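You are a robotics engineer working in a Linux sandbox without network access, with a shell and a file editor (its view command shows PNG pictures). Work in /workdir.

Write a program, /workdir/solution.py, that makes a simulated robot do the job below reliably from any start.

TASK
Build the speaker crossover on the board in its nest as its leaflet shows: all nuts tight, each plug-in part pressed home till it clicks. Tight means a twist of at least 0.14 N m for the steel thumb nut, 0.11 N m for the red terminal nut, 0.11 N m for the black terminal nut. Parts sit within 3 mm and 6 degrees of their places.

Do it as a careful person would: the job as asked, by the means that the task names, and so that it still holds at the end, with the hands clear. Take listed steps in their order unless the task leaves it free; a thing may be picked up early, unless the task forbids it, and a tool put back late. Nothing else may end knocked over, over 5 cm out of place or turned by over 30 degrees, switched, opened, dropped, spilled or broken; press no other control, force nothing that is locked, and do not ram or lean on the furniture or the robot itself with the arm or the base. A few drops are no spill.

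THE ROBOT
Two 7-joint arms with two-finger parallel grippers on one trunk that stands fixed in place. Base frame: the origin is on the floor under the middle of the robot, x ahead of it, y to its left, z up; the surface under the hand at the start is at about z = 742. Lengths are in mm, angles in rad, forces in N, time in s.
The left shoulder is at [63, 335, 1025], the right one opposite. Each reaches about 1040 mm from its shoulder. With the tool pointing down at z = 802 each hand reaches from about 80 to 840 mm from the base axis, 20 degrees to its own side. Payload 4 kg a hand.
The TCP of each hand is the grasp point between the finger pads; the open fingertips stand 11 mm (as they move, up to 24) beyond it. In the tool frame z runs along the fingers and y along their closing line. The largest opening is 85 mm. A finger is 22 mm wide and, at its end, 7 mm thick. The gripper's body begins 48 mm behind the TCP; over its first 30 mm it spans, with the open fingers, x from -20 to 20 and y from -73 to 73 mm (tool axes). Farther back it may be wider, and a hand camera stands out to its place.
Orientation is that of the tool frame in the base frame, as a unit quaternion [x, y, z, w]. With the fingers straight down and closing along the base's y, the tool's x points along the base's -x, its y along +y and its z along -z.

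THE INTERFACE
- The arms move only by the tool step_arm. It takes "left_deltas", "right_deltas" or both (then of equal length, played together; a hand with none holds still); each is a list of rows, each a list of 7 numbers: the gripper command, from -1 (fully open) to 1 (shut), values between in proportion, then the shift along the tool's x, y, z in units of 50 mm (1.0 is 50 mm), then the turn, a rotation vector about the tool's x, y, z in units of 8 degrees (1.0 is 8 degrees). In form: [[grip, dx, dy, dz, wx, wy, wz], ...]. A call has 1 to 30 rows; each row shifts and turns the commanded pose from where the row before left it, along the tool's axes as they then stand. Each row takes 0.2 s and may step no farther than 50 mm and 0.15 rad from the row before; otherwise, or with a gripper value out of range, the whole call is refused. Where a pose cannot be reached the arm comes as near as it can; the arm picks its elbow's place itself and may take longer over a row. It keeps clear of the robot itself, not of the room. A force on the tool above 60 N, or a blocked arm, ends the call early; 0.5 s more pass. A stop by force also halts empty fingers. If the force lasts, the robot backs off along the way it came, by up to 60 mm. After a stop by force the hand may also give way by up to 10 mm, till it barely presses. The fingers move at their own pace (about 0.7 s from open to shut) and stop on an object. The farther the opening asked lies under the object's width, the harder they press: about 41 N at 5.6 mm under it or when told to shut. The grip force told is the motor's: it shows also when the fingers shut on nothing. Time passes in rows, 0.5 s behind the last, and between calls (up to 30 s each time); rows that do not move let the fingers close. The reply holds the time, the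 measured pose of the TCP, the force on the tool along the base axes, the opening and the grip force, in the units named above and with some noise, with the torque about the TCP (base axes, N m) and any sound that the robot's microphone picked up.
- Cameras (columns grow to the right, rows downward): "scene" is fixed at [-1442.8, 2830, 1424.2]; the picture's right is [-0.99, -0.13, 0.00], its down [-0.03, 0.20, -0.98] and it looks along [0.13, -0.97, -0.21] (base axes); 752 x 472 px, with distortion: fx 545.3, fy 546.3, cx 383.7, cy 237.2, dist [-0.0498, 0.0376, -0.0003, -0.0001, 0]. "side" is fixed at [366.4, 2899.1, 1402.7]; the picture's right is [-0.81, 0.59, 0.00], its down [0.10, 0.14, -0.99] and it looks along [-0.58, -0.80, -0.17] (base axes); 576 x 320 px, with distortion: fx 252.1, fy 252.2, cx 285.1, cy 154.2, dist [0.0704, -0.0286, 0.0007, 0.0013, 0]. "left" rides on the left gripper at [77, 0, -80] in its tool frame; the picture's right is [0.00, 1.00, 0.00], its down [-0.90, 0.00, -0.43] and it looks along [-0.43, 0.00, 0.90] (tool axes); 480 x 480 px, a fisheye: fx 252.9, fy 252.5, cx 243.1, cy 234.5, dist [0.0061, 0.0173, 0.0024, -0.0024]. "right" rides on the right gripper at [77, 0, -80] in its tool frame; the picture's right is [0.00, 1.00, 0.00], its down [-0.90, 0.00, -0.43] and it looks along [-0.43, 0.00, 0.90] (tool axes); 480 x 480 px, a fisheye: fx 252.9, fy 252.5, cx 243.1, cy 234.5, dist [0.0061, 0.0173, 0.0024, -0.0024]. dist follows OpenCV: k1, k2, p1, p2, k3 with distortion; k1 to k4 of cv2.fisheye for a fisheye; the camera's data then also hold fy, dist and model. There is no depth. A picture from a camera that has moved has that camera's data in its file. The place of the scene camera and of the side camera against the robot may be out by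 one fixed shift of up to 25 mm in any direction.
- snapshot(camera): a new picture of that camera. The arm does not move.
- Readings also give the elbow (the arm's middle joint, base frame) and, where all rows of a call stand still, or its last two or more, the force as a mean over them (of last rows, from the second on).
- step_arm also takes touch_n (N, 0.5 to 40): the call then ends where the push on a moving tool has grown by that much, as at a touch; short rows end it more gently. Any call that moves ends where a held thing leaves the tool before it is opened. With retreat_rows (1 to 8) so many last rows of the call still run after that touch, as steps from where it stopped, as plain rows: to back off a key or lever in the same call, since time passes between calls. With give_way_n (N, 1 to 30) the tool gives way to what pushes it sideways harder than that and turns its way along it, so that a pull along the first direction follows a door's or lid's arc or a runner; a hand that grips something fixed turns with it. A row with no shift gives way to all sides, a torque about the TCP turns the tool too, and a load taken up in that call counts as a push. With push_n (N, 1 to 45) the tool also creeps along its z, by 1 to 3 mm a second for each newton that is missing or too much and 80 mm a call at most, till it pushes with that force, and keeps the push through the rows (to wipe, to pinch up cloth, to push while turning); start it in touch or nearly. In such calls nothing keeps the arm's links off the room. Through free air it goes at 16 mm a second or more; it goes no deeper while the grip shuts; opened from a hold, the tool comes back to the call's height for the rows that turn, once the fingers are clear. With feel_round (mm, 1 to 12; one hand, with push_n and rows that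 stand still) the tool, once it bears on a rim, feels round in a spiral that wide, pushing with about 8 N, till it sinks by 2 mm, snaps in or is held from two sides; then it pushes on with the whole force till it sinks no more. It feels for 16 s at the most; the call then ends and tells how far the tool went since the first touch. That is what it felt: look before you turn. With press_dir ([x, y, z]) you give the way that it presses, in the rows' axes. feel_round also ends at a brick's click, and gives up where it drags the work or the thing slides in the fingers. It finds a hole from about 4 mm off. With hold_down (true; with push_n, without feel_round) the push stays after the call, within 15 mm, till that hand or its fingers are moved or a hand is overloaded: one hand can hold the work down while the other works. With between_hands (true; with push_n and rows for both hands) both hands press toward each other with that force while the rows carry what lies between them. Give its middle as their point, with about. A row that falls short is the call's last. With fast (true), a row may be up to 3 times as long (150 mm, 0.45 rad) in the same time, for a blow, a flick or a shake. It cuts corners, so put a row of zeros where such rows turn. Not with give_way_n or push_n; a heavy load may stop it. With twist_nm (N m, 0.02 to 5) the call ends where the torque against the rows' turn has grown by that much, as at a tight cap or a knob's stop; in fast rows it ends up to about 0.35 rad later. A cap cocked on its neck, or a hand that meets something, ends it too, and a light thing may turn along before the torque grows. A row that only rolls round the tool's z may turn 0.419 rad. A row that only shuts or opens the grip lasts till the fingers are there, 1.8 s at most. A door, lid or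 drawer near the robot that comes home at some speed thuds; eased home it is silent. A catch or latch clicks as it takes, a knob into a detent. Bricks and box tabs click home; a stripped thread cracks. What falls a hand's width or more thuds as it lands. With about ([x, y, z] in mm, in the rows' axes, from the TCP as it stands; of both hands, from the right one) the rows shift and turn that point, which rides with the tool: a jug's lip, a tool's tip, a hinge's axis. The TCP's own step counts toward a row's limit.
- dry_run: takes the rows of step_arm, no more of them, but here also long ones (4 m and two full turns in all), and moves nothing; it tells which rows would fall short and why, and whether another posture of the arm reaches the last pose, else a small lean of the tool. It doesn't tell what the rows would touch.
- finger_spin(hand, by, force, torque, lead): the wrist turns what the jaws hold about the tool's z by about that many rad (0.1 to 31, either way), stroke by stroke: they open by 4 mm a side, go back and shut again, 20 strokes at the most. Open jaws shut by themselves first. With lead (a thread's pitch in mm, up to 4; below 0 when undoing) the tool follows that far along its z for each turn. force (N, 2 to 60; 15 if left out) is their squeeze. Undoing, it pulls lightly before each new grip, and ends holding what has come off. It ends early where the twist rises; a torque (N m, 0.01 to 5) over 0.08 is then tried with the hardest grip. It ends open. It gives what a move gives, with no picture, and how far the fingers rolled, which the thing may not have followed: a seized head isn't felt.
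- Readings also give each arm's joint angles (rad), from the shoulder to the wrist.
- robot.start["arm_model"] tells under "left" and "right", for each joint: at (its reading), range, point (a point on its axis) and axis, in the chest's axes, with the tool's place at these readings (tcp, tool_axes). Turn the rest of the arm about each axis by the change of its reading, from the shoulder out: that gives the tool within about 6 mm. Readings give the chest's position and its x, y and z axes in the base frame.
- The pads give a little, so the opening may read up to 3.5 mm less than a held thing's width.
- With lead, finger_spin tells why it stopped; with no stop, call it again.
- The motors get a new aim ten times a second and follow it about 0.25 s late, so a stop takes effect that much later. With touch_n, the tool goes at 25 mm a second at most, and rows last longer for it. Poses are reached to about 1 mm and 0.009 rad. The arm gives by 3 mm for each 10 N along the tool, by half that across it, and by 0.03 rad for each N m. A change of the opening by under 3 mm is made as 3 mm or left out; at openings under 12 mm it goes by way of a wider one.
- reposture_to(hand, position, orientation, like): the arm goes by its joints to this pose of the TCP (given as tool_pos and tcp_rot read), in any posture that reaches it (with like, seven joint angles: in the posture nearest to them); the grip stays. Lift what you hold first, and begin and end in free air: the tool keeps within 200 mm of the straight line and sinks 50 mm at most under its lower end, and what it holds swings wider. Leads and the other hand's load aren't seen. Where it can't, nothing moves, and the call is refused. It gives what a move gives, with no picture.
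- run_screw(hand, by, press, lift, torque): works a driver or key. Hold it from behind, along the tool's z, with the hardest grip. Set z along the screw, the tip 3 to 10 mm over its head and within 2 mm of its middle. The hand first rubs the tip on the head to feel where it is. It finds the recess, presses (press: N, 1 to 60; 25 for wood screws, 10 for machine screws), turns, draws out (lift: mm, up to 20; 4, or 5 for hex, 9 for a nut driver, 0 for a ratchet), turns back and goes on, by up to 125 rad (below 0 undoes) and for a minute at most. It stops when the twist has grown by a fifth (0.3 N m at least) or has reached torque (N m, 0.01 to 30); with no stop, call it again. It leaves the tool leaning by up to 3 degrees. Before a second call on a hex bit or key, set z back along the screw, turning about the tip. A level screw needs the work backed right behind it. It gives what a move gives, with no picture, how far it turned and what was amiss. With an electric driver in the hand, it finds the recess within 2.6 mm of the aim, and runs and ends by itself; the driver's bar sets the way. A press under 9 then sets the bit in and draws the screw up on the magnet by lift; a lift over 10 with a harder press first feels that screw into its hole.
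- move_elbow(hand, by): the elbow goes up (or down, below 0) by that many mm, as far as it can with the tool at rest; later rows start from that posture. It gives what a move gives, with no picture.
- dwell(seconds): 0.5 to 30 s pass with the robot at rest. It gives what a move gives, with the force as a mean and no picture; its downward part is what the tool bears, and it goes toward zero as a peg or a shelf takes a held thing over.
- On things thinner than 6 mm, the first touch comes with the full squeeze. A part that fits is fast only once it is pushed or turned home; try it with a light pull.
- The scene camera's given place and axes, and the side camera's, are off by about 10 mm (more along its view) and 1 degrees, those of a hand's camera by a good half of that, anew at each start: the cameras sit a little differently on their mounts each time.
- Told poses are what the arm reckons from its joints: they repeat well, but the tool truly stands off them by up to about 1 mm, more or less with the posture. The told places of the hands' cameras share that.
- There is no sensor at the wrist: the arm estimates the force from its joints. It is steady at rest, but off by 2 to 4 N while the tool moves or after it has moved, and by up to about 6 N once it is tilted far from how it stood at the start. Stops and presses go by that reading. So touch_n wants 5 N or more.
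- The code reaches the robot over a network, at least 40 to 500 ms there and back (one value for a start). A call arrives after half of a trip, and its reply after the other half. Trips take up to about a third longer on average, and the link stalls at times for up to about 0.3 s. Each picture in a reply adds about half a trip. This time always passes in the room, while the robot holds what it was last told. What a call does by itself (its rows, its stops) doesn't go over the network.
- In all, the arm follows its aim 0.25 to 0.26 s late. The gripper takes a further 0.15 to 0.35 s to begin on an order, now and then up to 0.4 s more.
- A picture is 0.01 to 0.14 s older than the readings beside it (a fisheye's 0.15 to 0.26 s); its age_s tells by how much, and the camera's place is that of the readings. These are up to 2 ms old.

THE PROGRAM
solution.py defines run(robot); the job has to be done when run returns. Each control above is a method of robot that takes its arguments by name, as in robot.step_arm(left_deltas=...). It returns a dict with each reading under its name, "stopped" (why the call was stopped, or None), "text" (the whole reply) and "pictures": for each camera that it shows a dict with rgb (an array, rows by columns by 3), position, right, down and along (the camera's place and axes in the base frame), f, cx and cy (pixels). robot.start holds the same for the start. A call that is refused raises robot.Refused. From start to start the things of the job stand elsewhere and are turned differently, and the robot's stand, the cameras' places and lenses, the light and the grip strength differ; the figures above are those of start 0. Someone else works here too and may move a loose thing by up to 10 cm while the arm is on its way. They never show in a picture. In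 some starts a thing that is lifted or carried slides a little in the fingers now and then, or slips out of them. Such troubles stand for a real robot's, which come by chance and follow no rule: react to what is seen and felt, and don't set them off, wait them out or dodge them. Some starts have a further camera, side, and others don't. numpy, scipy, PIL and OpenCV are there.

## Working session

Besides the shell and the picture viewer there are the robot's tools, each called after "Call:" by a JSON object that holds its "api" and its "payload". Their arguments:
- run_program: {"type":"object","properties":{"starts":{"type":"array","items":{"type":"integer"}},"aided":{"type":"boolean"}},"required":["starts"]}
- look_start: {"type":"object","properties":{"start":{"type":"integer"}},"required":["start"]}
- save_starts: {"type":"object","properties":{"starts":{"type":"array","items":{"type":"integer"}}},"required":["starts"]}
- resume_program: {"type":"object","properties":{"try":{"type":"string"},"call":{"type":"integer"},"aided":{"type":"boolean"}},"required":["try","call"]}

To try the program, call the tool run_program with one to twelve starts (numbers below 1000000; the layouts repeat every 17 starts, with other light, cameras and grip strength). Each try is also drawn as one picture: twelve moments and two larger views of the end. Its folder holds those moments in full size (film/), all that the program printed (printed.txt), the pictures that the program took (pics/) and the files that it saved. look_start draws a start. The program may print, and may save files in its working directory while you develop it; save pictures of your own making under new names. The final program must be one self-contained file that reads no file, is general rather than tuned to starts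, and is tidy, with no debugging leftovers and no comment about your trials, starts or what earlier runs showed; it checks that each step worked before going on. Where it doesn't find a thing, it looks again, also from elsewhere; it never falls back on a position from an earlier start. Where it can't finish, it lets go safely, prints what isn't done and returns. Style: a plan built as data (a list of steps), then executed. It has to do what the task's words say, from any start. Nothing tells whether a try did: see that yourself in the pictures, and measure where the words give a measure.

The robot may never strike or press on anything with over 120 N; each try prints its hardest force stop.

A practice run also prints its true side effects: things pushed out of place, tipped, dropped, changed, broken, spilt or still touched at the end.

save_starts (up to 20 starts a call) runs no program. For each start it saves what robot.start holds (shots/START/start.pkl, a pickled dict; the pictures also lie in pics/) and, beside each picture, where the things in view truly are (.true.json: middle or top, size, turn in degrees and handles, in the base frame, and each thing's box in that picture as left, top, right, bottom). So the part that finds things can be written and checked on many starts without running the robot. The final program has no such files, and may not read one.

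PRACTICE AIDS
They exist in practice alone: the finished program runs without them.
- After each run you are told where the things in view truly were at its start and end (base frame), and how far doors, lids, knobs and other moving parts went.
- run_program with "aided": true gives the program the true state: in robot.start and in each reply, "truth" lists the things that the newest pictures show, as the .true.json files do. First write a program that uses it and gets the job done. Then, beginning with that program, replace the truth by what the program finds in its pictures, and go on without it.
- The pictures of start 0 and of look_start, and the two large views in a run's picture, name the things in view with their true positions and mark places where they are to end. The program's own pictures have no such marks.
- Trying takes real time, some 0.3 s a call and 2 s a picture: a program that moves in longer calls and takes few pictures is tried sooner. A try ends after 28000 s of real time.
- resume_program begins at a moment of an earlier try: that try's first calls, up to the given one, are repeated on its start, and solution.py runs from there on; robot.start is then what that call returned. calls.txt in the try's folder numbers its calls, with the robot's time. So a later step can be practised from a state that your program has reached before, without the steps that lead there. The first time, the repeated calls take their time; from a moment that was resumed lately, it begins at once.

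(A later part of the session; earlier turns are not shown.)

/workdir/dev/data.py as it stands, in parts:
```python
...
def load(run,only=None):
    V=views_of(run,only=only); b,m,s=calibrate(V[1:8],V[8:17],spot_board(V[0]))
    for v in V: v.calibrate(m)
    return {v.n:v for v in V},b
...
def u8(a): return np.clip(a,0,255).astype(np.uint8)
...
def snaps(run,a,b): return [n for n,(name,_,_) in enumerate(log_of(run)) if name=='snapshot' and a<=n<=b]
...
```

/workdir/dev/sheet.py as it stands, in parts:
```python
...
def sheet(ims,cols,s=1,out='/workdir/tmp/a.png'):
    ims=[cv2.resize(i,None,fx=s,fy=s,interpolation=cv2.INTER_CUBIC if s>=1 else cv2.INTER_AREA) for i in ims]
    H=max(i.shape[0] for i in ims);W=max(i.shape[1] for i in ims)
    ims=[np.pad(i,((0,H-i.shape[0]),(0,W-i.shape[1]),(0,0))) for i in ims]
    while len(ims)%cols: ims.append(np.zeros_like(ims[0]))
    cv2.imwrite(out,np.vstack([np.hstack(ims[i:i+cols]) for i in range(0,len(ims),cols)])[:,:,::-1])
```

```bash
cd /workdir; cat src/20_view.py; cat src/30_parts.py
```

```text
# ------------------------------------------------------------------ pictures


class View:
    """One picture of the hand's fisheye camera."""

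    def __init__(self, picture, opening, mount_error):
        self.told = frame(picture["position"], nearest_axes([picture[name] for name in ("right", "down", "along")]))
        self.tool = self.told @ inverse(CAMERA_MOUNT)
        self.rgb = np.asarray(picture["rgb"], np.float32)
        self.focal = np.array([picture["f"], picture["fy"]])
        self.centre = np.array([picture["cx"], picture["cy"]])
        self.lens = np.r_[picture["dist"][::-1], 1]
        self.opening = opening
        self.calibrate(mount_error)

    def calibrate(self, mount_error):
        self.camera = self.told @ mount_error
        self.eye = self.camera[:3, 3]

    def pixels(self, seen):
        """The pixels of points given in the camera's frame."""
        aside = np.hypot(seen[..., 0], seen[..., 1]) + 1e-9
        angle = np.arctan2(aside, seen[..., 2])
        scale = angle * np.polyval(self.lens, angle * angle) / aside
        return seen[..., :2] * scale[..., None] * self.focal + self.centre

    def project(self, points):
        return self.pixels(apply(inverse(self.camera), points))

    def shows(self, points, solids=(), margin=1.0):
        """Which points lie in the picture and are not behind the fingers or other solids."""
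        pixels = self.project(points)
        size = np.array(self.rgb.shape[1::-1])
        clear = ((pixels > 5) & (pixels < size - 6)).all(-1)
        clear &= np.linalg.norm(pixels - self.centre, axis=-1) < 0.555 * size[0]
        for solid in [*(finger.within(self.tool).grown(margin) for finger in fingers(self.opening)), *solids]:
            clear &= ~solid.hides(self.eye, points)
        return clear

    def sample(self, pixels, image=None):
        grid = pixels.reshape(-1, pixels.shape[-2], 2).astype(np.float32)
        values = cv2.remap(self.rgb if image is None else image, grid[..., 0], grid[..., 1], cv2.INTER_LINEAR)
        return values.reshape(*pixels.shape[:-1], -1)

    def colours(self, points):
        return self.sample(self.project(points))


def plane_grid(low, high, step, z):
    """Points on a level plane; rows run along x and columns along y."""
    xs, ys = np.arange(low[0], high[0], step), np.arange(low[1], high[1], step)
    return np.stack(np.meshgrid(xs, ys, [float(z)], indexing="ij"), -1)[:, :, 0]


# ------------------------------------------------------------------ fitting outlines to pictures

ANY_EDGE, DARK_TO_BRIGHT, WHITE_LINE, DARK_LINE = range(4)
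EDGE_NOISE = 0.5


@dataclass
class Outline:
    """Points on a model's visible edges, each with the edge's direction and look."""

    points: np.ndarray
    along: np.ndarray
    style: np.ndarray

    @staticmethod
    def join(pieces):
        return Outline(np.vstack([points for points, _, _ in pieces]),
                       np.vstack([np.broadcast_to(along, points.shape) for points, along, _ in pieces]),
                       np.concatenate([np.full(len(points), style) for points, _, style in pieces]))

    def only(self, chosen):
        return Outline(self.points[chosen], self.along[chosen], self.style[chosen])


def circle(middle, radius, count):
    """Points on a level circle, their outward directions and their tangents."""
    angles = (np.arange(count) + 0.5) * 2 * np.pi / count
    outward = np.stack([np.cos(angles), np.sin(angles), 0 * angles], 1)
    return np.array(middle, float) + radius * outward, outward, np.cross(UP, outward)


def match_edges(view, outline, seen, reach):
    """Looks across each model edge for the real one, up to `reach` steps off.

    A step is a pixel, or more where the edge is so near that its bevel shows.
    """
    pixels = view.pixels(apply(seen, outline.points))
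    step = np.maximum(1, 160 / np.linalg.norm(apply(seen, outline.points), axis=1, keepdims=True))
    along = unit(view.pixels(apply(seen, outline.points + 0.1 * outline.along)) - pixels)
    across = along[:, ::-1] * (-1, 1)
    offsets = np.arange(-reach - 6, reach + 6.1, 0.25)
    line = pixels[:, None] + offsets[:, None] * (step * across)[:, None]
    profile = np.mean([view.sample(line + shift * along[:, None]) for shift in (-1, 0, 1)], 0)
    profile = 16 * np.sqrt(profile + 4)

    def slope(values, width, order):
        return ndimage.gaussian_filter1d(values, 4 * width, axis=1, order=order) * (4 * width) ** order

    responses = [np.linalg.norm(slope(profile, 0.6, 1), axis=2), slope(profile.max(2), 0.7, 1),
                 -slope(profile[..., 2], 1, 2), 2 * slope(profile[..., 1], 1.8, 2)]
    response = np.choose(outline.style[:, None], responses)
    peak = np.zeros_like(response, bool)
    peak[:, 1:-1] = (response[:, 1:-1] >= response[:, :-2]) & (response[:, 1:-1] > response[:, 2:])
    merit = response * peak * (abs(offsets) <= reach) * (1 - 0.5 * (offsets / reach) ** 2)
    rows, best = np.arange(len(pixels)), np.clip(merit.argmax(1), 1, len(offsets) - 2)
    before, at, after = (response[rows, best + shift] for shift in (-1, 0, 1))
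    found = merit[rows, best] > 2.5
    offset = offsets[best] + 0.125 * (before - after) / np.minimum(before - 2 * at + after, -1e-6)
    return outline.points[found], (pixels + offset[:, None] * step * across)[found], (across / step)[found]


def fit_outlines(views, outlines, seen, spread, reaches):
    """Finds the parameters for which `seen(view, parameters)` lays each outline on its picture.

    `spread` tells how far each parameter is expected to lie from zero. Returns the
    parameters and the share of the outlines' points that came to lie on an edge.
    """
    spread = np.asarray(spread, float)
    free = spread > 0
    parameters = np.zeros(len(spread))
    pairs = [(view, outline) for view, outline in zip(views, outlines) if len(outline.points) >= 4]
    if not pairs:
        return parameters, 0.0

    def gaps(values):
        parameters[free] = values
        return np.concatenate([((view.pixels(apply(seen(view, parameters), points)) - pixels) * across).sum(1)
                               for (view, _), (points, pixels, across) in zip(pairs, matches)])

    def misfit(values, slack):
        """Wide gaps count for little, as they are likely to be other things' edges."""
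        scaled = gaps(values) / slack
        return np.r_[slack * np.sign(scaled) * np.sqrt(np.log1p(scaled ** 2)), EDGE_NOISE * values / spread[free]]

    for reach in reaches:
        matches = [match_edges(view, outline, seen(view, parameters), reach) for view, outline in pairs]
        remaining = gaps(least_squares(misfit, parameters[free], args=(0.2 * reach,), max_nfev=12).x)
    return parameters, (abs(remaining) < 0.8).sum() / sum(len(outline.points) for _, outline in pairs)


# ------------------------------------------------------------------ seeing the board


def board_outline(view, board, solids=(), filled=(), margin=1.0):
    """The white rings, the copper tracks and the black socket frames."""
    eye = apply(inverse(board), view.eye)
    pieces = []
    for x, y, radius in RINGS:
        points, _, along = circle((x, y, 0), radius, 36)
        pieces.append((points, along, WHITE_LINE))
    for x, first, last in TRACKS:
        pieces.append((np.linspace((x, first, 0), (x, last, 0), 30), (0, 1, 0), DARK_LINE))
    for socket, outward in itertools.product(SOCKETS, np.array([(1, 0, 0), (0, 1, 0), (-1, 0, 0), (0, -1, 0)])):
        along = np.cross(UP, outward)
        half = socket.kind.half[[1, 0, 2]]
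        side = (socket.x, socket.y, 0) + outward * half + np.linspace(-0.65, 0.65, 5)[:, None] * along * half
        beyond = (eye - side[2]) @ outward
        pieces.append((side + outward * SOCKET_WALL + UP * SOCKET_HEIGHT * (beyond < SOCKET_WALL), along, DARK_TO_BRIGHT))
        if socket not in filled:
            pieces.append((side + outward * SOCKET_PLAY + UP * SOCKET_CHAMFER * (beyond > 0), -along, DARK_TO_BRIGHT))
    outline = Outline.join(pieces)
    return outline.only(view.shows(apply(board, outline.points), solids, margin))


def board_pattern(step):
    """A rough picture of the empty board from above."""
    grid = plane_grid(-np.array(BOARD_HALF), BOARD_HALF, step, 0)
    pattern = np.full(grid.shape, BOARD_COLOUR, np.float32)
    for socket in SOCKETS:
        outside = (abs(grid[..., :2] - (socket.x, socket.y)) - socket.kind.half[[1, 0]]).max(-1)
        pattern[outside < SOCKET_WALL] = 30
        pattern[outside < 0] = socket.kind.colour
    return pattern


def fine_detail(image):
    return cv2.GaussianBlur(image, (0, 0), 1) - cv2.GaussianBlur(image, (0, 0), 7)


def spot_board(view, known_yaw=None):
    """The board's rough frame, or None if the picture doesn't show it."""
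    step = 2.0
    pattern = fine_detail(board_pattern(step))
    grid = plane_grid((-400, -450), (400, 450), step, 0)
    best, best_score = None, 0.45
    for yaw in range(-21, 22, 3) if known_yaw is None else [known_yaw]:
        plane = frame((*view.tool[:2, 3], BOARD_TOP), turn((0, 0, yaw)))
        scores = cv2.matchTemplate(fine_detail(view.colours(apply(plane, grid))), pattern, cv2.TM_CCOEFF_NORMED)
        _, score, _, (column, row) = cv2.minMaxLoc(scores)
        if score > best_score:
            best, best_score = plane @ frame(grid[row, column] + (*BOARD_HALF, 0)), score
    return best


def calibrate(close, wide, board):
    """Fits the board's frame and the error of the camera's mount to pictures from all sides.

    Returns both, and the share of the board's edges that the pictures bear out.
    """
    mount_error, support = np.eye(4), 0.0
    spread = np.array([6, 6, 6, 0.7, 0.7, 0.7, 12, 12, 3, 0, 0, 3])
    spotted = [(view, rough) for view in close if (rough := spot_board(view, heading(board[:, 0]))) is not None]
    if len(spotted) < 4:
        return board, mount_error, support

    def seen(view, change):
        return inverse(view.told @ mount_error @ nudge(change[:6])) @ moved(board, change[6:])

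    def misfit(scaled):
        middle = (-40, 0, 0)
        gaps = [view.pixels(apply(seen(view, scaled * spread), middle)) - view.project(apply(rough, middle))
                for view, rough in spotted]
        return np.concatenate([*gaps, scaled])

    change = least_squares(misfit, np.zeros(12), loss="soft_l1", f_scale=2).x * spread
    for views, reaches in ((close, (6, 4, 3)), (close + wide, (3, 2, 2)), ((), ())):
        mount_error, board = mount_error @ nudge(change[:6]), moved(board, change[6:])
        for view in close + wide:
            view.calibrate(mount_error)
        if reaches:
            outlines = [board_outline(view, board, margin=3) for view in views]
            change, support = fit_outlines(views, outlines, seen, spread, reaches)
    return board, mount_error, support




# ------------------------------------------------------------------ seeing the leaflet

LEAFLET = Solid.spanning((0, -210, 0), (12, 210, 260))


def leaflet_frame(board, x, y, yaw):
    return board @ frame((x, y, MAT_LEVEL), turn((0, 0, yaw)) @ turn((0, 30, 0)))


def find_leaflet(views, board):
    """The leaning leaflet, found by the white margin along its foot and sides."""
    foot = np.linspace((0, -100, 0), (0, 100, 0), 12)
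    sides = np.vstack([np.linspace((0, y, 8), (0, y, 60), 6) for y in (-210, 210)])

    def whitest(choices, edge, inward):
        probes = np.array([apply(leaflet_frame(board, *choice), [edge + 3 * inward, edge - 3 * inward]) for choice in choices])
        contrast = sum(-np.diff(view.colours(probes).min(-1), axis=1)[:, 0].clip(-60, 60) * view.shows(probes).all(1)
                       for view in views)
        return choices[contrast.sum(1).argmax()]

    x, _, yaw = whitest(list(itertools.product(range(110, 300, 2), [0], range(-10, 11))), foot, UP)
    slope = np.tan(np.radians(yaw))
    x, y, yaw = whitest([(x - slope * y, y, yaw) for y in range(-200, 201, 2)], sides, -unit(sides * (0, 1, 0)))
    return LEAFLET.within(leaflet_frame(board, x, y, yaw))


# ------------------------------------------------------------------ seeing the parts

UPRIGHT, ON_ITS_BACK, ON_ITS_END = np.eye(3), turn((90, 0, 0)), turn((0, 90, 0))


def stances(kind):
    """The ways in which a part can rest; the first is the one it comes in."""
    return [UPRIGHT, ON_ITS_BACK] if kind.round else [ON_ITS_BACK, UPRIGHT, ON_ITS_END]


def part_outline(view, part, solids=()):
    """The edges of a part that face the camera."""
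    kind, pieces = part.kind, []
    eye = apply(inverse(part.frame), view.eye)
    if kind.round:
        for end in (-1, 1):
            middle = max(end * kind.half[2], kind.foot - kind.half[2]) * UP
            points, outward, along = circle(middle, kind.half[0], 28)
            end_shows = end * (eye - middle)[2] > 0
            shows = (((eye - points) * outward).sum(1) > 0) | end_shows
            pieces.append((points[shows], along[shows], ANY_EDGE))
            if end_shows:
                pieces.append((*circle(middle, kind.bore / 2, 10)[::2], ANY_EDGE))
        if np.hypot(*eye[:2]) > 2 * kind.size[0]:
            for side in (-1, 1):
                limb = turn(UP * side * np.degrees(np.arccos(kind.half[0] / np.hypot(*eye[:2])))) @ unit(eye * (1, 1, 0))
                heights = np.linspace(kind.foot - 0.7 * kind.half[2], 0.7 * kind.half[2], 4)
                pieces.append((limb * kind.half + heights[:, None] * UP, UP, ANY_EDGE))
    else:
        normals = np.vstack([np.eye(3), -np.eye(3)])
        for one, other in itertools.combinations(normals, 2):
            along, middle = np.cross(one, other), (one + other) * (kind.half - EDGE_ROUNDING)
            if along.any() and max(unit(eye - middle) @ one, unit(eye - middle) @ other) > 0:
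                pieces.append((middle + np.linspace(-0.7, 0.7, 6)[:, None] * along * kind.half, along, ANY_EDGE))
    outline = Outline.join(pieces)
    return outline.only(view.shows(apply(part.frame, outline.points), solids))


def nearest_views(views, part, solids, count):
    """The closest of the views that show a part."""
    showing = [view for view in views if view.shows(part.solid.skin(100), solids).mean() > 0.7]
    return sorted(showing, key=lambda view: np.linalg.norm(view.eye - part.frame[:3, 3]))[:count]


def fit_part(views, part, solids, spread, reaches):
    """The part moved onto its edges in the pictures, and the share of its edges that they bear out."""
    outlines = [part_outline(view, part, solids) for view in views]
    change, support = fit_outlines(views, outlines, lambda view, six: inverse(view.camera) @ moved(part.frame, six),
                                   spread, reaches)
    return Part(part.kind, moved(part.frame, change)), support


def fit_resting(views, part, bench, solids, reaches):
    """The same for a part that lies on the bench: level, unless it lies across the mat's edge."""
    if not bench.lies_flat(part.solid):
        return fit_part(views, part, solids, (3, 3, 0.5, 2, 2, 5), reaches)
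    axes = squared(part.frame[:3, :3], UP)
    height = bench.level(part.frame[:3, 3]) + abs(axes[2]) @ part.kind.half
    return fit_part(views, Part(part.kind, frame((*part.frame[:2, 3], height), axes)), solids, (3, 3, 0.1, 0, 0, 5), reaches)


def edge_field(views, corner, size, solids):
    """The edges on a level square seen from above, as complex numbers of twice their direction."""
    coarse = 8
    grid = apply(corner, plane_grid((3.5, 3.5), size, coarse, 0))
    fine = tuple(coarse * count for count in grid.shape[1::-1])
    total, weights = 0, 1e-12
    for view in views:
        shows = cv2.erode(view.shows(grid, solids).astype(np.float32), np.ones((3, 3)))
        weight = cv2.resize(shows * (300 / np.linalg.norm(grid - view.eye, axis=-1).astype(np.float32)) ** 6, fine)
        image = np.sqrt(view.sample(cv2.resize(view.project(grid).astype(np.float32), fine)) + 4)
        down, across = (cv2.Sobel(image, cv2.CV_32F, *order, scale=1 / 8) for order in ((0, 1), (1, 0)))
        tensor = ((down + 1j * across) ** 2).sum(-1)
        total = total + weight * tensor / (cv2.dilate(abs(tensor), np.ones((5, 5))) + 0.04)
        weights = weights + weight
    return total / weights


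def top_outline(kind, axes):
    """The rim of a resting part's top, as a pattern to lay on an edge field."""
    if kind.round and axes[2, 2] > 0.9:
        points, outward, _ = map(np.vstack, zip(circle(0, kind.half[0], 90), circle(0, kind.bore / 2, 20)))
    else:
        sides = [(side * axis, other * (kind.half @ abs(other @ axes)))
                 for axis, other in itertools.permutations([unit(a) for a in axes.T if abs(a[2]) < 0.1]) for side in (1, -1)]
        points = np.vstack([out * (kind.half @ abs(out @ axes)) + np.linspace(-0.85, 0.85, 25)[:, None] * along
                            for out, along in sides])
        outward = np.repeat([out for out, _ in sides], 25, 0)
    reach = int(np.linalg.norm(points, axis=1).max()) + 2
    pattern = np.zeros((2 * reach + 1, 2 * reach + 1), np.complex64)
    np.add.at(pattern, tuple(np.rint(points[:, :2] + reach).astype(int).T), (outward[:, 0] + 1j * outward[:, 1]) ** 2)
    return pattern / len(points)


def likely_places(field, corner, kind, stance):
    """The parts whose tops fit an edge field best, each with how well."""
    best, best_yaw = np.full(field.shape, -1, np.float32), np.zeros(field.shape, np.int16)
    real, imaginary = field.real.copy(), field.imag.copy()
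    for yaw in [0] if kind.round and stance is UPRIGHT else range(0, 180, 10):
        pattern = top_outline(kind, turn((0, 0, yaw)) @ stance)
        score = cv2.filter2D(real, -1, pattern.real.copy()) + cv2.filter2D(imaginary, -1, pattern.imag.copy())
        best_yaw[score > best] = yaw
        best = np.maximum(best, score)
    peaks = np.argwhere((best == cv2.dilate(best, np.ones((15, 15)))) & (best > 0.2))
    depth = abs(stance[2]) @ kind.half
    for row, column in sorted(peaks, key=lambda peak: -best[tuple(peak)])[:30]:
        axes = turn((0, 0, best_yaw[row, column])) @ stance
        yield Part(kind, corner @ frame((row, column, -depth), axes)), best[row, column]


@functools.lru_cache(32)
def white_balance(view, bench):
    """The gains that give the mat and the bench their usual colours in a picture."""
    points = plane_grid((-360, -440), (160, 340), 20, MAT_LEVEL).reshape(-1, 3)
    usual = np.where(on_mat(points)[:, None], MAT_COLOUR, BENCH_COLOUR)
    points = apply(bench.board, points)
    shows = view.shows(points, [NEST.within(bench.board).grown(10)])
    return np.median((usual / (view.colours(points) + 1))[shows], 0) if shows.any() else np.ones(3)


def colour_misfit(views, part, bench):
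    """How far the part's top is from its kind's colour, allowing for shade and glare."""
    points = part.solid.grown(-2).skin(4)
    points = points[points[:, 2] > points[:, 2].max() - 2] + 2 * UP
    seen = np.array([np.median(view.colours(points)[shows], 0) * white_balance(view, bench)
                     for view in views if (shows := view.shows(points)).mean() > 0.5])
    if not len(seen):
        return np.inf
    shade, glare = (values.reshape(-1, 1) for values in np.meshgrid(np.arange(0.5, 1.5, 0.05), np.arange(0, 200, 6)))
    gaps = np.sqrt(seen[seen.sum(1).argmin()]) - np.sqrt(np.minimum(shade * part.kind.colour + glare, 270))
    return np.sqrt(((gaps / 0.5) ** 2).sum(1, keepdims=True) + ((shade - 1) / 0.25) ** 2 + glare / 25).min()


def print_misfit(view, part, solids):
    """How badly the ink on a part's faces agrees with its labels: one on the top, one high on each broad side."""
    u, v = np.meshgrid(*[np.linspace(-0.8, 0.8, 17)] * 2)
    side_label = (abs(u) < 0.65) * (np.exp(-((v - 0.47) / 0.18) ** 2) + 0.3 * (abs(v + 0.2) < 0.25))
    top_label = (abs(u) < 0.7) * np.exp(-(v / 0.35) ** 2)
    x, y, z = np.eye(3)
    faces = [(y, x, z, side_label), (-y, x, z, side_label), (z, x, y, top_label)]
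    trend = np.stack([1 + 0 * u, u, v], -1).reshape(-1, 3)
    misfit = 0.0
    for normal, across, upward, label in faces:
        points = apply(part.frame, (normal + u[..., None] * across + v[..., None] * upward) * part.kind.half)
        sight = view.eye - points[8, 8]
        facing = unit(sight) @ part.frame[:3, :3] @ normal
        if facing > 0.3 and view.shows(points, solids).all():
            ink = np.log(view.colours(points).sum(-1) + 20).ravel() * (1 if part.kind is RED_CAP else -1)
            label = label.ravel() - trend @ np.linalg.lstsq(trend, label.ravel(), rcond=None)[0]
            contrast = np.clip(ink @ label / (label @ label), -0.3, 0.3)
            misfit += (0.04 - contrast) * facing * (150 / np.linalg.norm(sight)) ** 2
    return misfit


def read_print(views, part, solids):
    """The part with its top end where its print shows it to be."""
    length, _, height = part.kind.size
    angles = [0] if part.kind.round else range(0, 360, 90 if abs(length - height) < 5 else 180)
    choices = [Part(part.kind, part.frame @ nudge((0, 0, 0, 0, angle, 0))) for angle in angles]
    return min(choices, key=lambda choice: sum(print_misfit(view, choice, solids) for view in views))


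def find_parts(views, wanted, bench, low, high, any_stance):
    """Finds parts of the wanted kinds between two corners given in the board's frame."""
    screens = [bench.leaflet.grown(8), NEST.within(bench.board)]
    taken = screens + [part.solid for part in bench.loose]
    candidates = []
    resting = [(abs(stance[2]) @ kind.size, kind, stance) for kind in dict.fromkeys(wanted)
               for stance in stances(kind)[:None if any_stance else 1]]
    for height, group in itertools.groupby(sorted(resting, key=lambda one: one[0]), lambda one: round(one[0])):
        corner = bench.board @ frame((*low, (MAT_LEVEL + BENCH_LEVEL) / 2 + height))
        field = edge_field(views, corner, np.subtract(high, low), screens)
        for _, kind, stance in group:
            for part, score in likely_places(field, corner, kind, stance):
                near = nearest_views(views, part, screens, 4)
                if not near or min(solid.gaps(part.frame[:3, 3]) for solid in taken) < 2:
                    continue
                if (misfit := colour_misfit(near, part, bench)) < 3.5:
                    part, support = fit_resting(near, part, bench, screens, (3, 2))
                    candidates.append((score + support - 0.06 * misfit ** 2, part, near))
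                    part.stats = (score, support, misfit)  #dev
    missing, found = list(wanted), []
    for merit, part, near in sorted(candidates, key=lambda candidate: -candidate[0]):
        if merit > 0.75 and part.kind in missing and all(other.solid.gaps(part.frame[:3, 3]) > 2 for other in found):
            missing.remove(part.kind)
            found.append(read_print(near, part, screens))
            found[-1].stats = (merit, *part.stats)  #dev
    find_parts.candidates = [(merit, part) for merit, part, _ in candidates]  #dev
    return found
```

```bash
cd /workdir; cat src/50_arm.py; cat dev/hooks.py dev/x_full.py dev/build.sh dev/data.py dev/rec.py
```

```text
# ------------------------------------------------------------------ the arm's shape


class Chain:
    """The kinematics of the right arm."""

    def __init__(self, start):
        model, chest = start["arm_model"]["right"], np.array(start["chest position"])
        self.home = np.array(model["at"])
        self.limits = np.array(model["range"])
        self.points = model["point"] + chest
        self.axes = unit(np.array(model["axis"], float))
        self.tool = frame(model["tcp"] + chest, nearest_axes(model["tool_axes"]))
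        self.shoulder = self.points[1]
        self.upper_arm, self.forearm = np.linalg.norm(np.diff(self.points[1::2], axis=0), axis=1)
        self.wrist = apply(inverse(self.tool), self.points[5])

    def forward(self, joints):
        """The tool's frame, and a point on each joint's axis with that axis."""
        turns = Rotation.from_rotvec(self.axes * (joints - self.home)[:, None]).as_matrix()
        link, points, axes = np.eye(4), [], []
        for point, axis, axes_turned in zip(self.points, self.axes, turns):
            points.append(apply(link, point))
            axes.append(link[:3, :3] @ axis)
            link = link @ frame(point - axes_turned @ point, axes_turned)
        return link @ self.tool, np.array(points), np.array(axes)

    def settle(self, joints, goal, free=slice(None)):
        """The joints that reach the goal by the least motion, as the robot picks them; or None."""
        joints = joints.copy()
        for _ in range(25):
            tool, points, axes = self.forward(joints)
            error = np.r_[(goal[:3, 3] - tool[:3, 3]) / 1000,
                          Rotation.from_matrix(goal[:3, :3] @ tool[:3, :3].T).as_rotvec()]
            if abs(error).max() < 3e-4:
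                return (joints + np.pi) % (2 * np.pi) - np.pi
            rates = np.vstack([np.cross(axes, tool[:3, 3] - points).T / 1000, axes.T])[:, free]
            step = rates.T @ np.linalg.solve(rates @ rates.T + 1e-4 * np.eye(6), error)
            joints[free] += step / max(1, 2 * abs(step).max())
        return None

    def comfortable(self, joints):
        """Whether the joints are off their limits, and elbow and wrist are not straight."""
        return (joints is not None and joints[3] > 0.25 and joints[5] > 0.4
                and (abs(joints - self.limits.mean(1)) < np.ptp(self.limits, axis=1) / 2 - 0.06).all())

    def posture(self, goal, swing):
        """Joints for the goal with the elbow up and the upper arm rolled by `swing`; or None."""
        wrist = apply(goal, self.wrist) - self.shoulder
        distance = np.linalg.norm(wrist)
        bend = (distance ** 2 - self.upper_arm ** 2 - self.forearm ** 2) / (2 * self.upper_arm * self.forearm)
        if not -0.85 < bend < 0.98:
            return None
        elbow = np.arccos(bend)
        lean = np.arccos(wrist[2] / distance) - np.arcsin(self.forearm * np.sin(elbow) / distance)
        joints = np.array([np.arctan2(wrist[1], wrist[0]), lean, swing, elbow, 0, 1, 0])
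        tool = self.forward(joints)[0]
        joints[6] = np.radians(heading(-goal[:3, 0]) - heading(-tool[:3, 0]))
        joints = self.settle((joints + np.pi) % (2 * np.pi) - np.pi, goal, [0, 1, 3, 4, 5, 6])
        return joints if self.comfortable(joints) else None

    def follow(self, joints, goals):
        """The joints along a path of rows; None where it gets uncomfortable."""
        path = []
        for goal in goals:
            after = self.settle(joints, goal)
            if not self.comfortable(after) or abs(after - joints).max() > 0.6:
                return None
            path.append(joints := after)
        return path

    def links(self, joints):
        """The tool's frame, and points along the upper arm, forearm and wrist."""
        tool, points, _ = self.forward(joints)
        corners = [points[1], points[3], points[5], apply(tool, (0, 0, -190))]
        return tool, np.vstack([np.linspace(start, end, 9) for start, end in zip(corners, corners[1:])])


LINK_RADIUS = 62.0


def is_clear(points, room, solids):
    """Whether every point has its room from every solid."""
    low, high = points.min(0), points.max(0)
    for solid in solids:
        middle = solid.frame[:3, 3]
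        reach = abs(solid.frame[:3, :3]) @ solid.half + np.max(room)
        if ((middle + reach > low) & (middle - reach < high)).all() and (solid.gaps(points) < room).any():
            return False
    return True


def hand_is_clear(tool, opening, solids):
    points, room = hand_points(round(opening))
    return is_clear(apply(tool, points), room, solids)


# ------------------------------------------------------------------ moving the arm

LEFT_PARK = (300, 500, 1100)


class Arm:
    """The right arm. Its moves tell whether they got to their goal."""

    def __init__(self, robot):
        self.robot = robot
        self.reply = robot.start
        self.chain = Chain(robot.start)
        self.grip = self.grip_for(self.opening)
        self.mount_error = np.eye(4)
        self.clicked = False

    @property
    def tool(self):
        return frame(self.reply["right_tool_pos"], Rotation.from_quat(self.reply["right_tcp_rot"]).as_matrix())

    @property
    def joints(self):
        return np.array(self.reply["right_joint angles"])

    @property
    def opening(self):
        return self.reply["right_width"]

    @property
    def stopped(self):
        return self.reply["stopped"] or ""

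    @staticmethod
    def grip_for(opening):
        return float(np.clip(1 - 2 * opening / FULL_OPENING, -1, 1))

    def call(self, control, **arguments):
        self.reply = getattr(self.robot, control)(**arguments)
        self.clicked |= any(sound in str(self.reply.get("heard")) for sound in ("snap", "click"))

    def play(self, changes, **options):
        rows = [[self.grip, *(float(value) for value in change / np.repeat((50, 8), 3))] for change in changes]
        self.call("step_arm", right_deltas=rows, **options)

    def rest(self, rows=2, **options):
        self.play(np.zeros((rows, 6)), **options)

    def jaws(self, opening):
        self.grip = self.grip_for(opening)
        self.rest(1)

    def look(self):
        """A picture, taken once the arm is at rest."""
        self.rest()
        return View(self.robot.snapshot(camera="right")["pictures"]["right"], self.opening, self.mount_error)

    def is_at(self, goal, slack):
        return abs(six_between(goal, self.tool)).max() < slack

    def slide(self, goal, stride=25.0, **options):
        """Goes straight to the goal."""
        for _ in range(3):
            path = [self.tool, *frames_between(self.tool, goal, stride)]
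            changes = [six_between(*pair) for pair in zip(path, path[1:])]
            for first in range(0, len(changes), 30):
                self.play(changes[first:first + 30], **options)
                if self.stopped:
                    return False
            if self.is_at(goal, 2):
                return True
            if np.linalg.norm(self.reply["right_contact_force"]) > 10:
                break
        return False

    def height_over(self, goal):
        return self.tool[2, 3] - goal[2, 3]

    def lower(self, goal):
        """Goes gently down to the goal and a little past it, until something is met; tells the height over it."""
        if self.height_over(goal) > 7:
            self.slide(lifted(goal, 4), 3, touch_n=8)
        for _ in range(2):
            self.slide(lifted(goal, -3), 1, touch_n=6)
            if self.height_over(goal) < 2.5:
                break
        return self.height_over(goal)

    def press(self, forces, **options):
        """Pushes along the fingers, harder each time, until something clicks; then eases off."""
        for force in forces:
            self.rest(6, push_n=force, **options)
            if self.clicked:
                break
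        self.rest(6, push_n=2)

    def swing(self, joints, splits=2):
        """Goes to a posture by its joints; where the robot finds no way, by halves and then by rows."""
        goal = self.chain.forward(joints)[0]
        try:
            self.call("reposture_to", hand="right", position=goal[:3, 3].tolist(), like=joints.tolist(),
                      orientation=Rotation.from_matrix(goal[:3, :3]).as_quat().tolist())
        except self.robot.Refused:
            note('refused', splits, self.joints.round(2), joints.round(2))  #dev
            if not splits:
                return all(self.slide(self.chain.forward(between)[0])
                           for between in np.linspace(self.joints, joints, 4)[1:])
            return self.swing((self.joints + joints) / 2, splits - 1) and self.swing(joints, splits - 1)
        return not self.stopped and self.is_at(goal, 5)

    def spin(self, angle, torque):
        """Screws what is between the jaws clockwise; tells whether the twist rose to the torque."""
        self.call("finger_spin", hand="right", by=angle, force=20, torque=torque, lead=THREAD_PITCH)
        self.grip = self.grip_for(self.opening)
        return "rose to the torque" in self.stopped

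    def park_other_arm(self):
        """Takes the left hand out of the way."""
        axes = Rotation.from_quat(self.reply["left_tcp_rot"]).as_matrix()
        way = (np.array(LEFT_PARK) - self.reply["left_tool_pos"]) @ axes
        count = int(np.linalg.norm(way) / 40) + 1
        self.call("step_arm", left_deltas=[[-1, *(way / count / 50).tolist(), 0, 0, 0]] * count)
import sys,os; sys.path.insert(0,'/workdir/dev')
from rec import Rec
np.set_printoptions(precision=2,suppress=True,linewidth=200)
exec(open('/workdir/dev/aid.py').read())
REC=None
Part.__repr__=lambda p: f"<{p.kind.name} {p.frame[:3,3].round(1)} top={p.frame[:3,2].round(2)} x={heading(p.frame[:,0]):.0f} {np.array(getattr(p,'stats',[]))}>"
def note(*a,truth=None):
    if REC is None: return
    if truth is not None:
        T=[part_of(t) for t in REC.log[-1][2].get('truth',[]) if kind_of(t['name']) is truth.kind]
        if T:
            r=min(T,key=lambda r:np.linalg.norm(r.frame[:3,3]-truth.frame[:3,3])); a=(*a,'ERR',(truth.frame[:3,3]-r.frame[:3,3]).round(1))
    REC.note(*[round(float(x),2) if isinstance(x,(float,np.floating)) else x for x in a])
def record(robot):
    global REC
    import atexit
    REC=Rec(robot); return REC
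_run=run
def run(robot):
    try: _run(robot)
    except Exception:
        import traceback; note(traceback.format_exc()); print('CRASH',traceback.format_exc()[-300:]); REC.save()
#!/bin/bash
# build.sh [tail.py]: dev/sol.py = src + hooks; solution.py = that + an experiment's tail.  build.sh final: src without #dev lines
cd /workdir; cat src/*.py dev/hooks.py > dev/sol.py
if [ "$1" = final ]; then cat src/*.py | grep -v '#dev$' > solution.py; else cat dev/sol.py $1 > solution.py; fi; python3 -m py_compile solution.py
import sys;sys.path.insert(0,'/workdir/dev')
from sol import *; import sol, pickle,time,glob,json
from sheet import sheet
np.set_printoptions(precision=2,suppress=True,linewidth=170)
def log_of(run):
    L=[]
    with open(f'/workdir/runs/{run}/log.pkl','rb') as f:
        while True:
            try: L.append(pickle.load(f))
            except Exception: break
    return L[0] if isinstance(L[0],list) else L
def views_of(run,me=np.eye(4),only=None):
    V=[];w=85; pics=iter(sorted(glob.glob(f'/workdir/runs/{run}/pics/*_right.png'),key=lambda p:int(p.split('/')[-1].split('_')[0]))[1:])
    for n,(name,kw,r) in enumerate(log_of(run)):
        w=r.get('right_width',w)
        if name=='snapshot':
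            f=next(pics,None); p=r['pictures']['right']
            if only is not None and n not in only and len(V)>=17: continue
            if 'rgb' not in p: p['rgb']=cv2.imread(f)[:,:,::-1]
            v=View(p,w,me); v.n=n; v.truth=r.get('truth'); V.append(v)
    return V
def load(run,only=None):
    V=views_of(run,only=only); b,m,s=calibrate(V[1:8],V[8:17],spot_board(V[0]))
    for v in V: v.calibrate(m)
    return {v.n:v for v in V},b
exec(open('/workdir/dev/aid.py').read())
def truth(i):
    seen={}
    for f in glob.glob(f'/workdir/shots/{i%17}/pics/*.true.json'):
        for t in json.load(open(f))['things']: seen[(t['name'],tuple(t['centre']))]=t
    return list(seen.values())
def u8(a): return np.clip(a,0,255).astype(np.uint8)
def crop(v,point,label='',mm=26,size=250,part=None,solids=()):
    "a crop of a view round a 3-D point, with a part's outline"
    point=np.array(point,float); c=v.project(point); R=mm*253/np.linalg.norm(point-v.eye); S=size/(2*R)
    M=np.array([[S,0,size/2-S*c[0]],[0,S,size/2-S*c[1]]]); im=cv2.warpAffine(u8(v.rgb),M,(size,size),flags=cv2.INTER_CUBIC)
    if part is not None:
        o=part_outline(v,part,solids)
        for q in v.project(apply(part.frame,o.points)): cv2.circle(im,tuple(np.rint(M@np.r_[q,1]).astype(int)),1,(0,255,0),-1)
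    cv2.putText(im,f'{v.n} {label}',(3,14),0,.45,(255,255,255)); return im
def snaps(run,a,b): return [n for n,(name,_,_) in enumerate(log_of(run)) if name=='snapshot' and a<=n<=b]
def layout(i):
    "(chain, bench) of layout i as surveyed"
    st,b,m,lf,F=pickle.load(open('/workdir/dev/layouts.pkl','rb'))[i]
    bench=Bench(b); bench.leaflet=Solid(lf,LEAFLET.half); bench.loose=[Part([k for k in KINDS if k.name==n][0],fr) for n,fr in F]
    return Chain(st),bench
import pickle, time
class Rec:
    "records every call and reply of the robot"
    def __init__(s,robot):
        s.robot=robot; s.start=robot.start; s.Refused=robot.Refused; s.log=[('start',{},{k:v for k,v in robot.start.items() if k!='pictures'})]; s.f=open('trace.txt','w'); s.g=open('log.pkl','wb'); pickle.dump(s.log[0],s.g)
    def __getattr__(s,name):
        def call(**kw):
            r=getattr(s.robot,name)(**kw); s.log.append((name,kw,{**r,'pictures':{c:{a:b for a,b in p.items() if a!='rgb'} for c,p in r.get('pictures',{}).items()}})); n=len(s.log)-1; pickle.dump(s.log[-1],s.g); s.g.flush()
            k={a.replace('right_deltas','n'):(len(b) if a.endswith('deltas') else b) for a,b in kw.items() if a not in ('hand','like','orientation','position')}
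            rd=' '.join(f"{a[6:9]}={r[a]}" for a in ('right_tool_pos','right_contact_force','right_width','right_grip_force') if a in r)
            ex={a:b for a,b in r.items() if not a.startswith(('left_','right_','chest','right joints allow','left joints allow','stopped in')) and a not in('text','truth','pictures','time','stopped','taken','head pan, tilt','stops so far')}
            if name!='snapshot': s.f.write(f"#{n} t{r.get('time','')} {name} {k} {rd} {(r['stopped'] or '')[:110]} {ex or ''}\n")
            else: s.f.write(f"#{n} snapshot\n")
            s.f.flush(); return r
        return call
    def note(s,*a): s.f.write('   '+' '.join(str(x) for x in a)+'\n'); s.f.flush()
    def save(s): s.g.flush()
```

```bash
cd /workdir; ls runs | tail -14; ls runs/012_start526 | head -20; grep -h '^   see ' runs/012_start*/trace.txt | sed -E 's/^   see <([a-zA-Z ]+) \[.*> ([0-9.]+) .*/\1|\2/' | python3 -c "
import sys,collections,numpy as np
D=collections.defaultdict(list)
for l in sys.stdin:
    a,b=l.strip().split('|'); D[a].append(float(b))
for k,v in D.items(): print(k,len(v),np.sort(v)[:10],np.median(v))
"; cat dev/aid.py; cat dev/sheet.py | head -20
```

```text
011_start520
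011_start521
012_start522
012_start523
012_start524
012_start525
012_start526
012_start527
012_start528
012_start529
012_start530
012_start531
012_start532
012_start533
calls.txt
film
film.png
log.pkl
pics
printed.txt
solution.py
trace.txt
black terminal nut 29 [0.63 0.63 0.73 0.8  0.81 0.83 0.83 0.83 0.86 0.86] 0.88
red terminal nut 33 [0.6  0.8  0.81 0.82 0.83 0.86 0.86 0.86 0.86 0.88] 0.93
large coil 35 [0.65 0.71 0.73 0.76 0.77 0.78 0.78 0.8  0.81 0.83] 0.85
medium coil 31 [0.68 0.72 0.72 0.8  0.8  0.8  0.82 0.82 0.82 0.82] 0.86
small coil 27 [0.69 0.71 0.72 0.76 0.76 0.76 0.78 0.78 0.78 0.81] 0.81
clamp disc 74 [0.07 0.57 0.63 0.67 0.67 0.73 0.74 0.74 0.74 0.74] 0.88
steel thumb nut 77 [0.05 0.69 0.7  0.7  0.76 0.76 0.78 0.78 0.78 0.79] 0.86
blue capacitor 126 [0.36 0.67 0.67 0.67 0.67 0.71 0.71 0.71 0.74 0.76] 0.95
yellow capacitor 68 [0.69 0.74 0.74 0.79 0.81 0.81 0.81 0.81 0.83 0.88] 0.98
red capacitor 61 [0.69 0.71 0.71 0.74 0.76 0.79 0.79 0.79 0.79 0.81] 0.9
orange HIGH plug 70 [0.4  0.45 0.48 0.6  0.6  0.74 0.74 0.79 0.79 0.81] 0.93
green LOW plug 52 [0.6  0.69 0.69 0.79 0.79 0.81 0.83 0.83 0.83 0.83] 0.93
pink fuse 55 [0.69 0.69 0.71 0.71 0.71 0.71 0.72 0.74 0.74 0.76] 0.9
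white resistor 122 [0.62 0.69 0.69 0.71 0.71 0.71 0.71 0.74 0.76 0.76] 0.9
def kind_of(name):
    for key,k in (('red t',RED_NUT),('black t',BLACK_NUT),('thumb',THUMB_NUT),('large',LARGE_COIL),('medium',MEDIUM_COIL),('small',SMALL_COIL),('disc',DISC),('red cap',RED_CAP),('yellow',YELLOW_CAP),('blue',BLUE_CAP),('resis',RESISTOR),('fuse',FUSE),('green',LOW_PLUG),('orange',HIGH_PLUG)):
        if key in name: return k
def part_of(t): return Part(kind_of(t['name']),frame(t['centre'],turn((0,0,t['yaw']))@turn((90*(t['tilt']>45),0,0))))
def leaflet_at(board,x=170,y=0,yaw=0): return Solid.spanning((0,-212,0),(12,212,260)).within(board@frame((x,y,-18),turn((0,0,yaw)))@frame(axes=turn((0,30,0))))
import sys,pickle,cv2,numpy as np
def sheet(ims,cols,s=1,out='/workdir/tmp/a.png'):
    ims=[cv2.resize(i,None,fx=s,fy=s,interpolation=cv2.INTER_CUBIC if s>=1 else cv2.INTER_AREA) for i in ims]
    H=max(i.shape[0] for i in ims);W=max(i.shape[1] for i in ims)
    ims=[np.pad(i,((0,H-i.shape[0]),(0,W-i.shape[1]),(0,0))) for i in ims]
    while len(ims)%cols: ims.append(np.zeros_like(ims[0]))
    cv2.imwrite(out,np.vstack([np.hstack(ims[i:i+cols]) for i in range(0,len(ims),cols)])[:,:,::-1])
```

```bash
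cd /workdir; dev/build.sh dev/x_full.py; cat > tmp/v1.py <<'E'
import sys;sys.path.insert(0,'/workdir/dev')
from data import *
run='012_start526'; S=snaps(run,69,135); V,b=load(run,only=S); print(S)
ims=[u8(V[n].rgb) for n in S[-6:]]
sheet(ims,3)
E
python3 tmp/v1.py
```

```text
[69, 72, 76, 80, 87, 98, 113, 118, 121, 125, 128, 131, 134]
```

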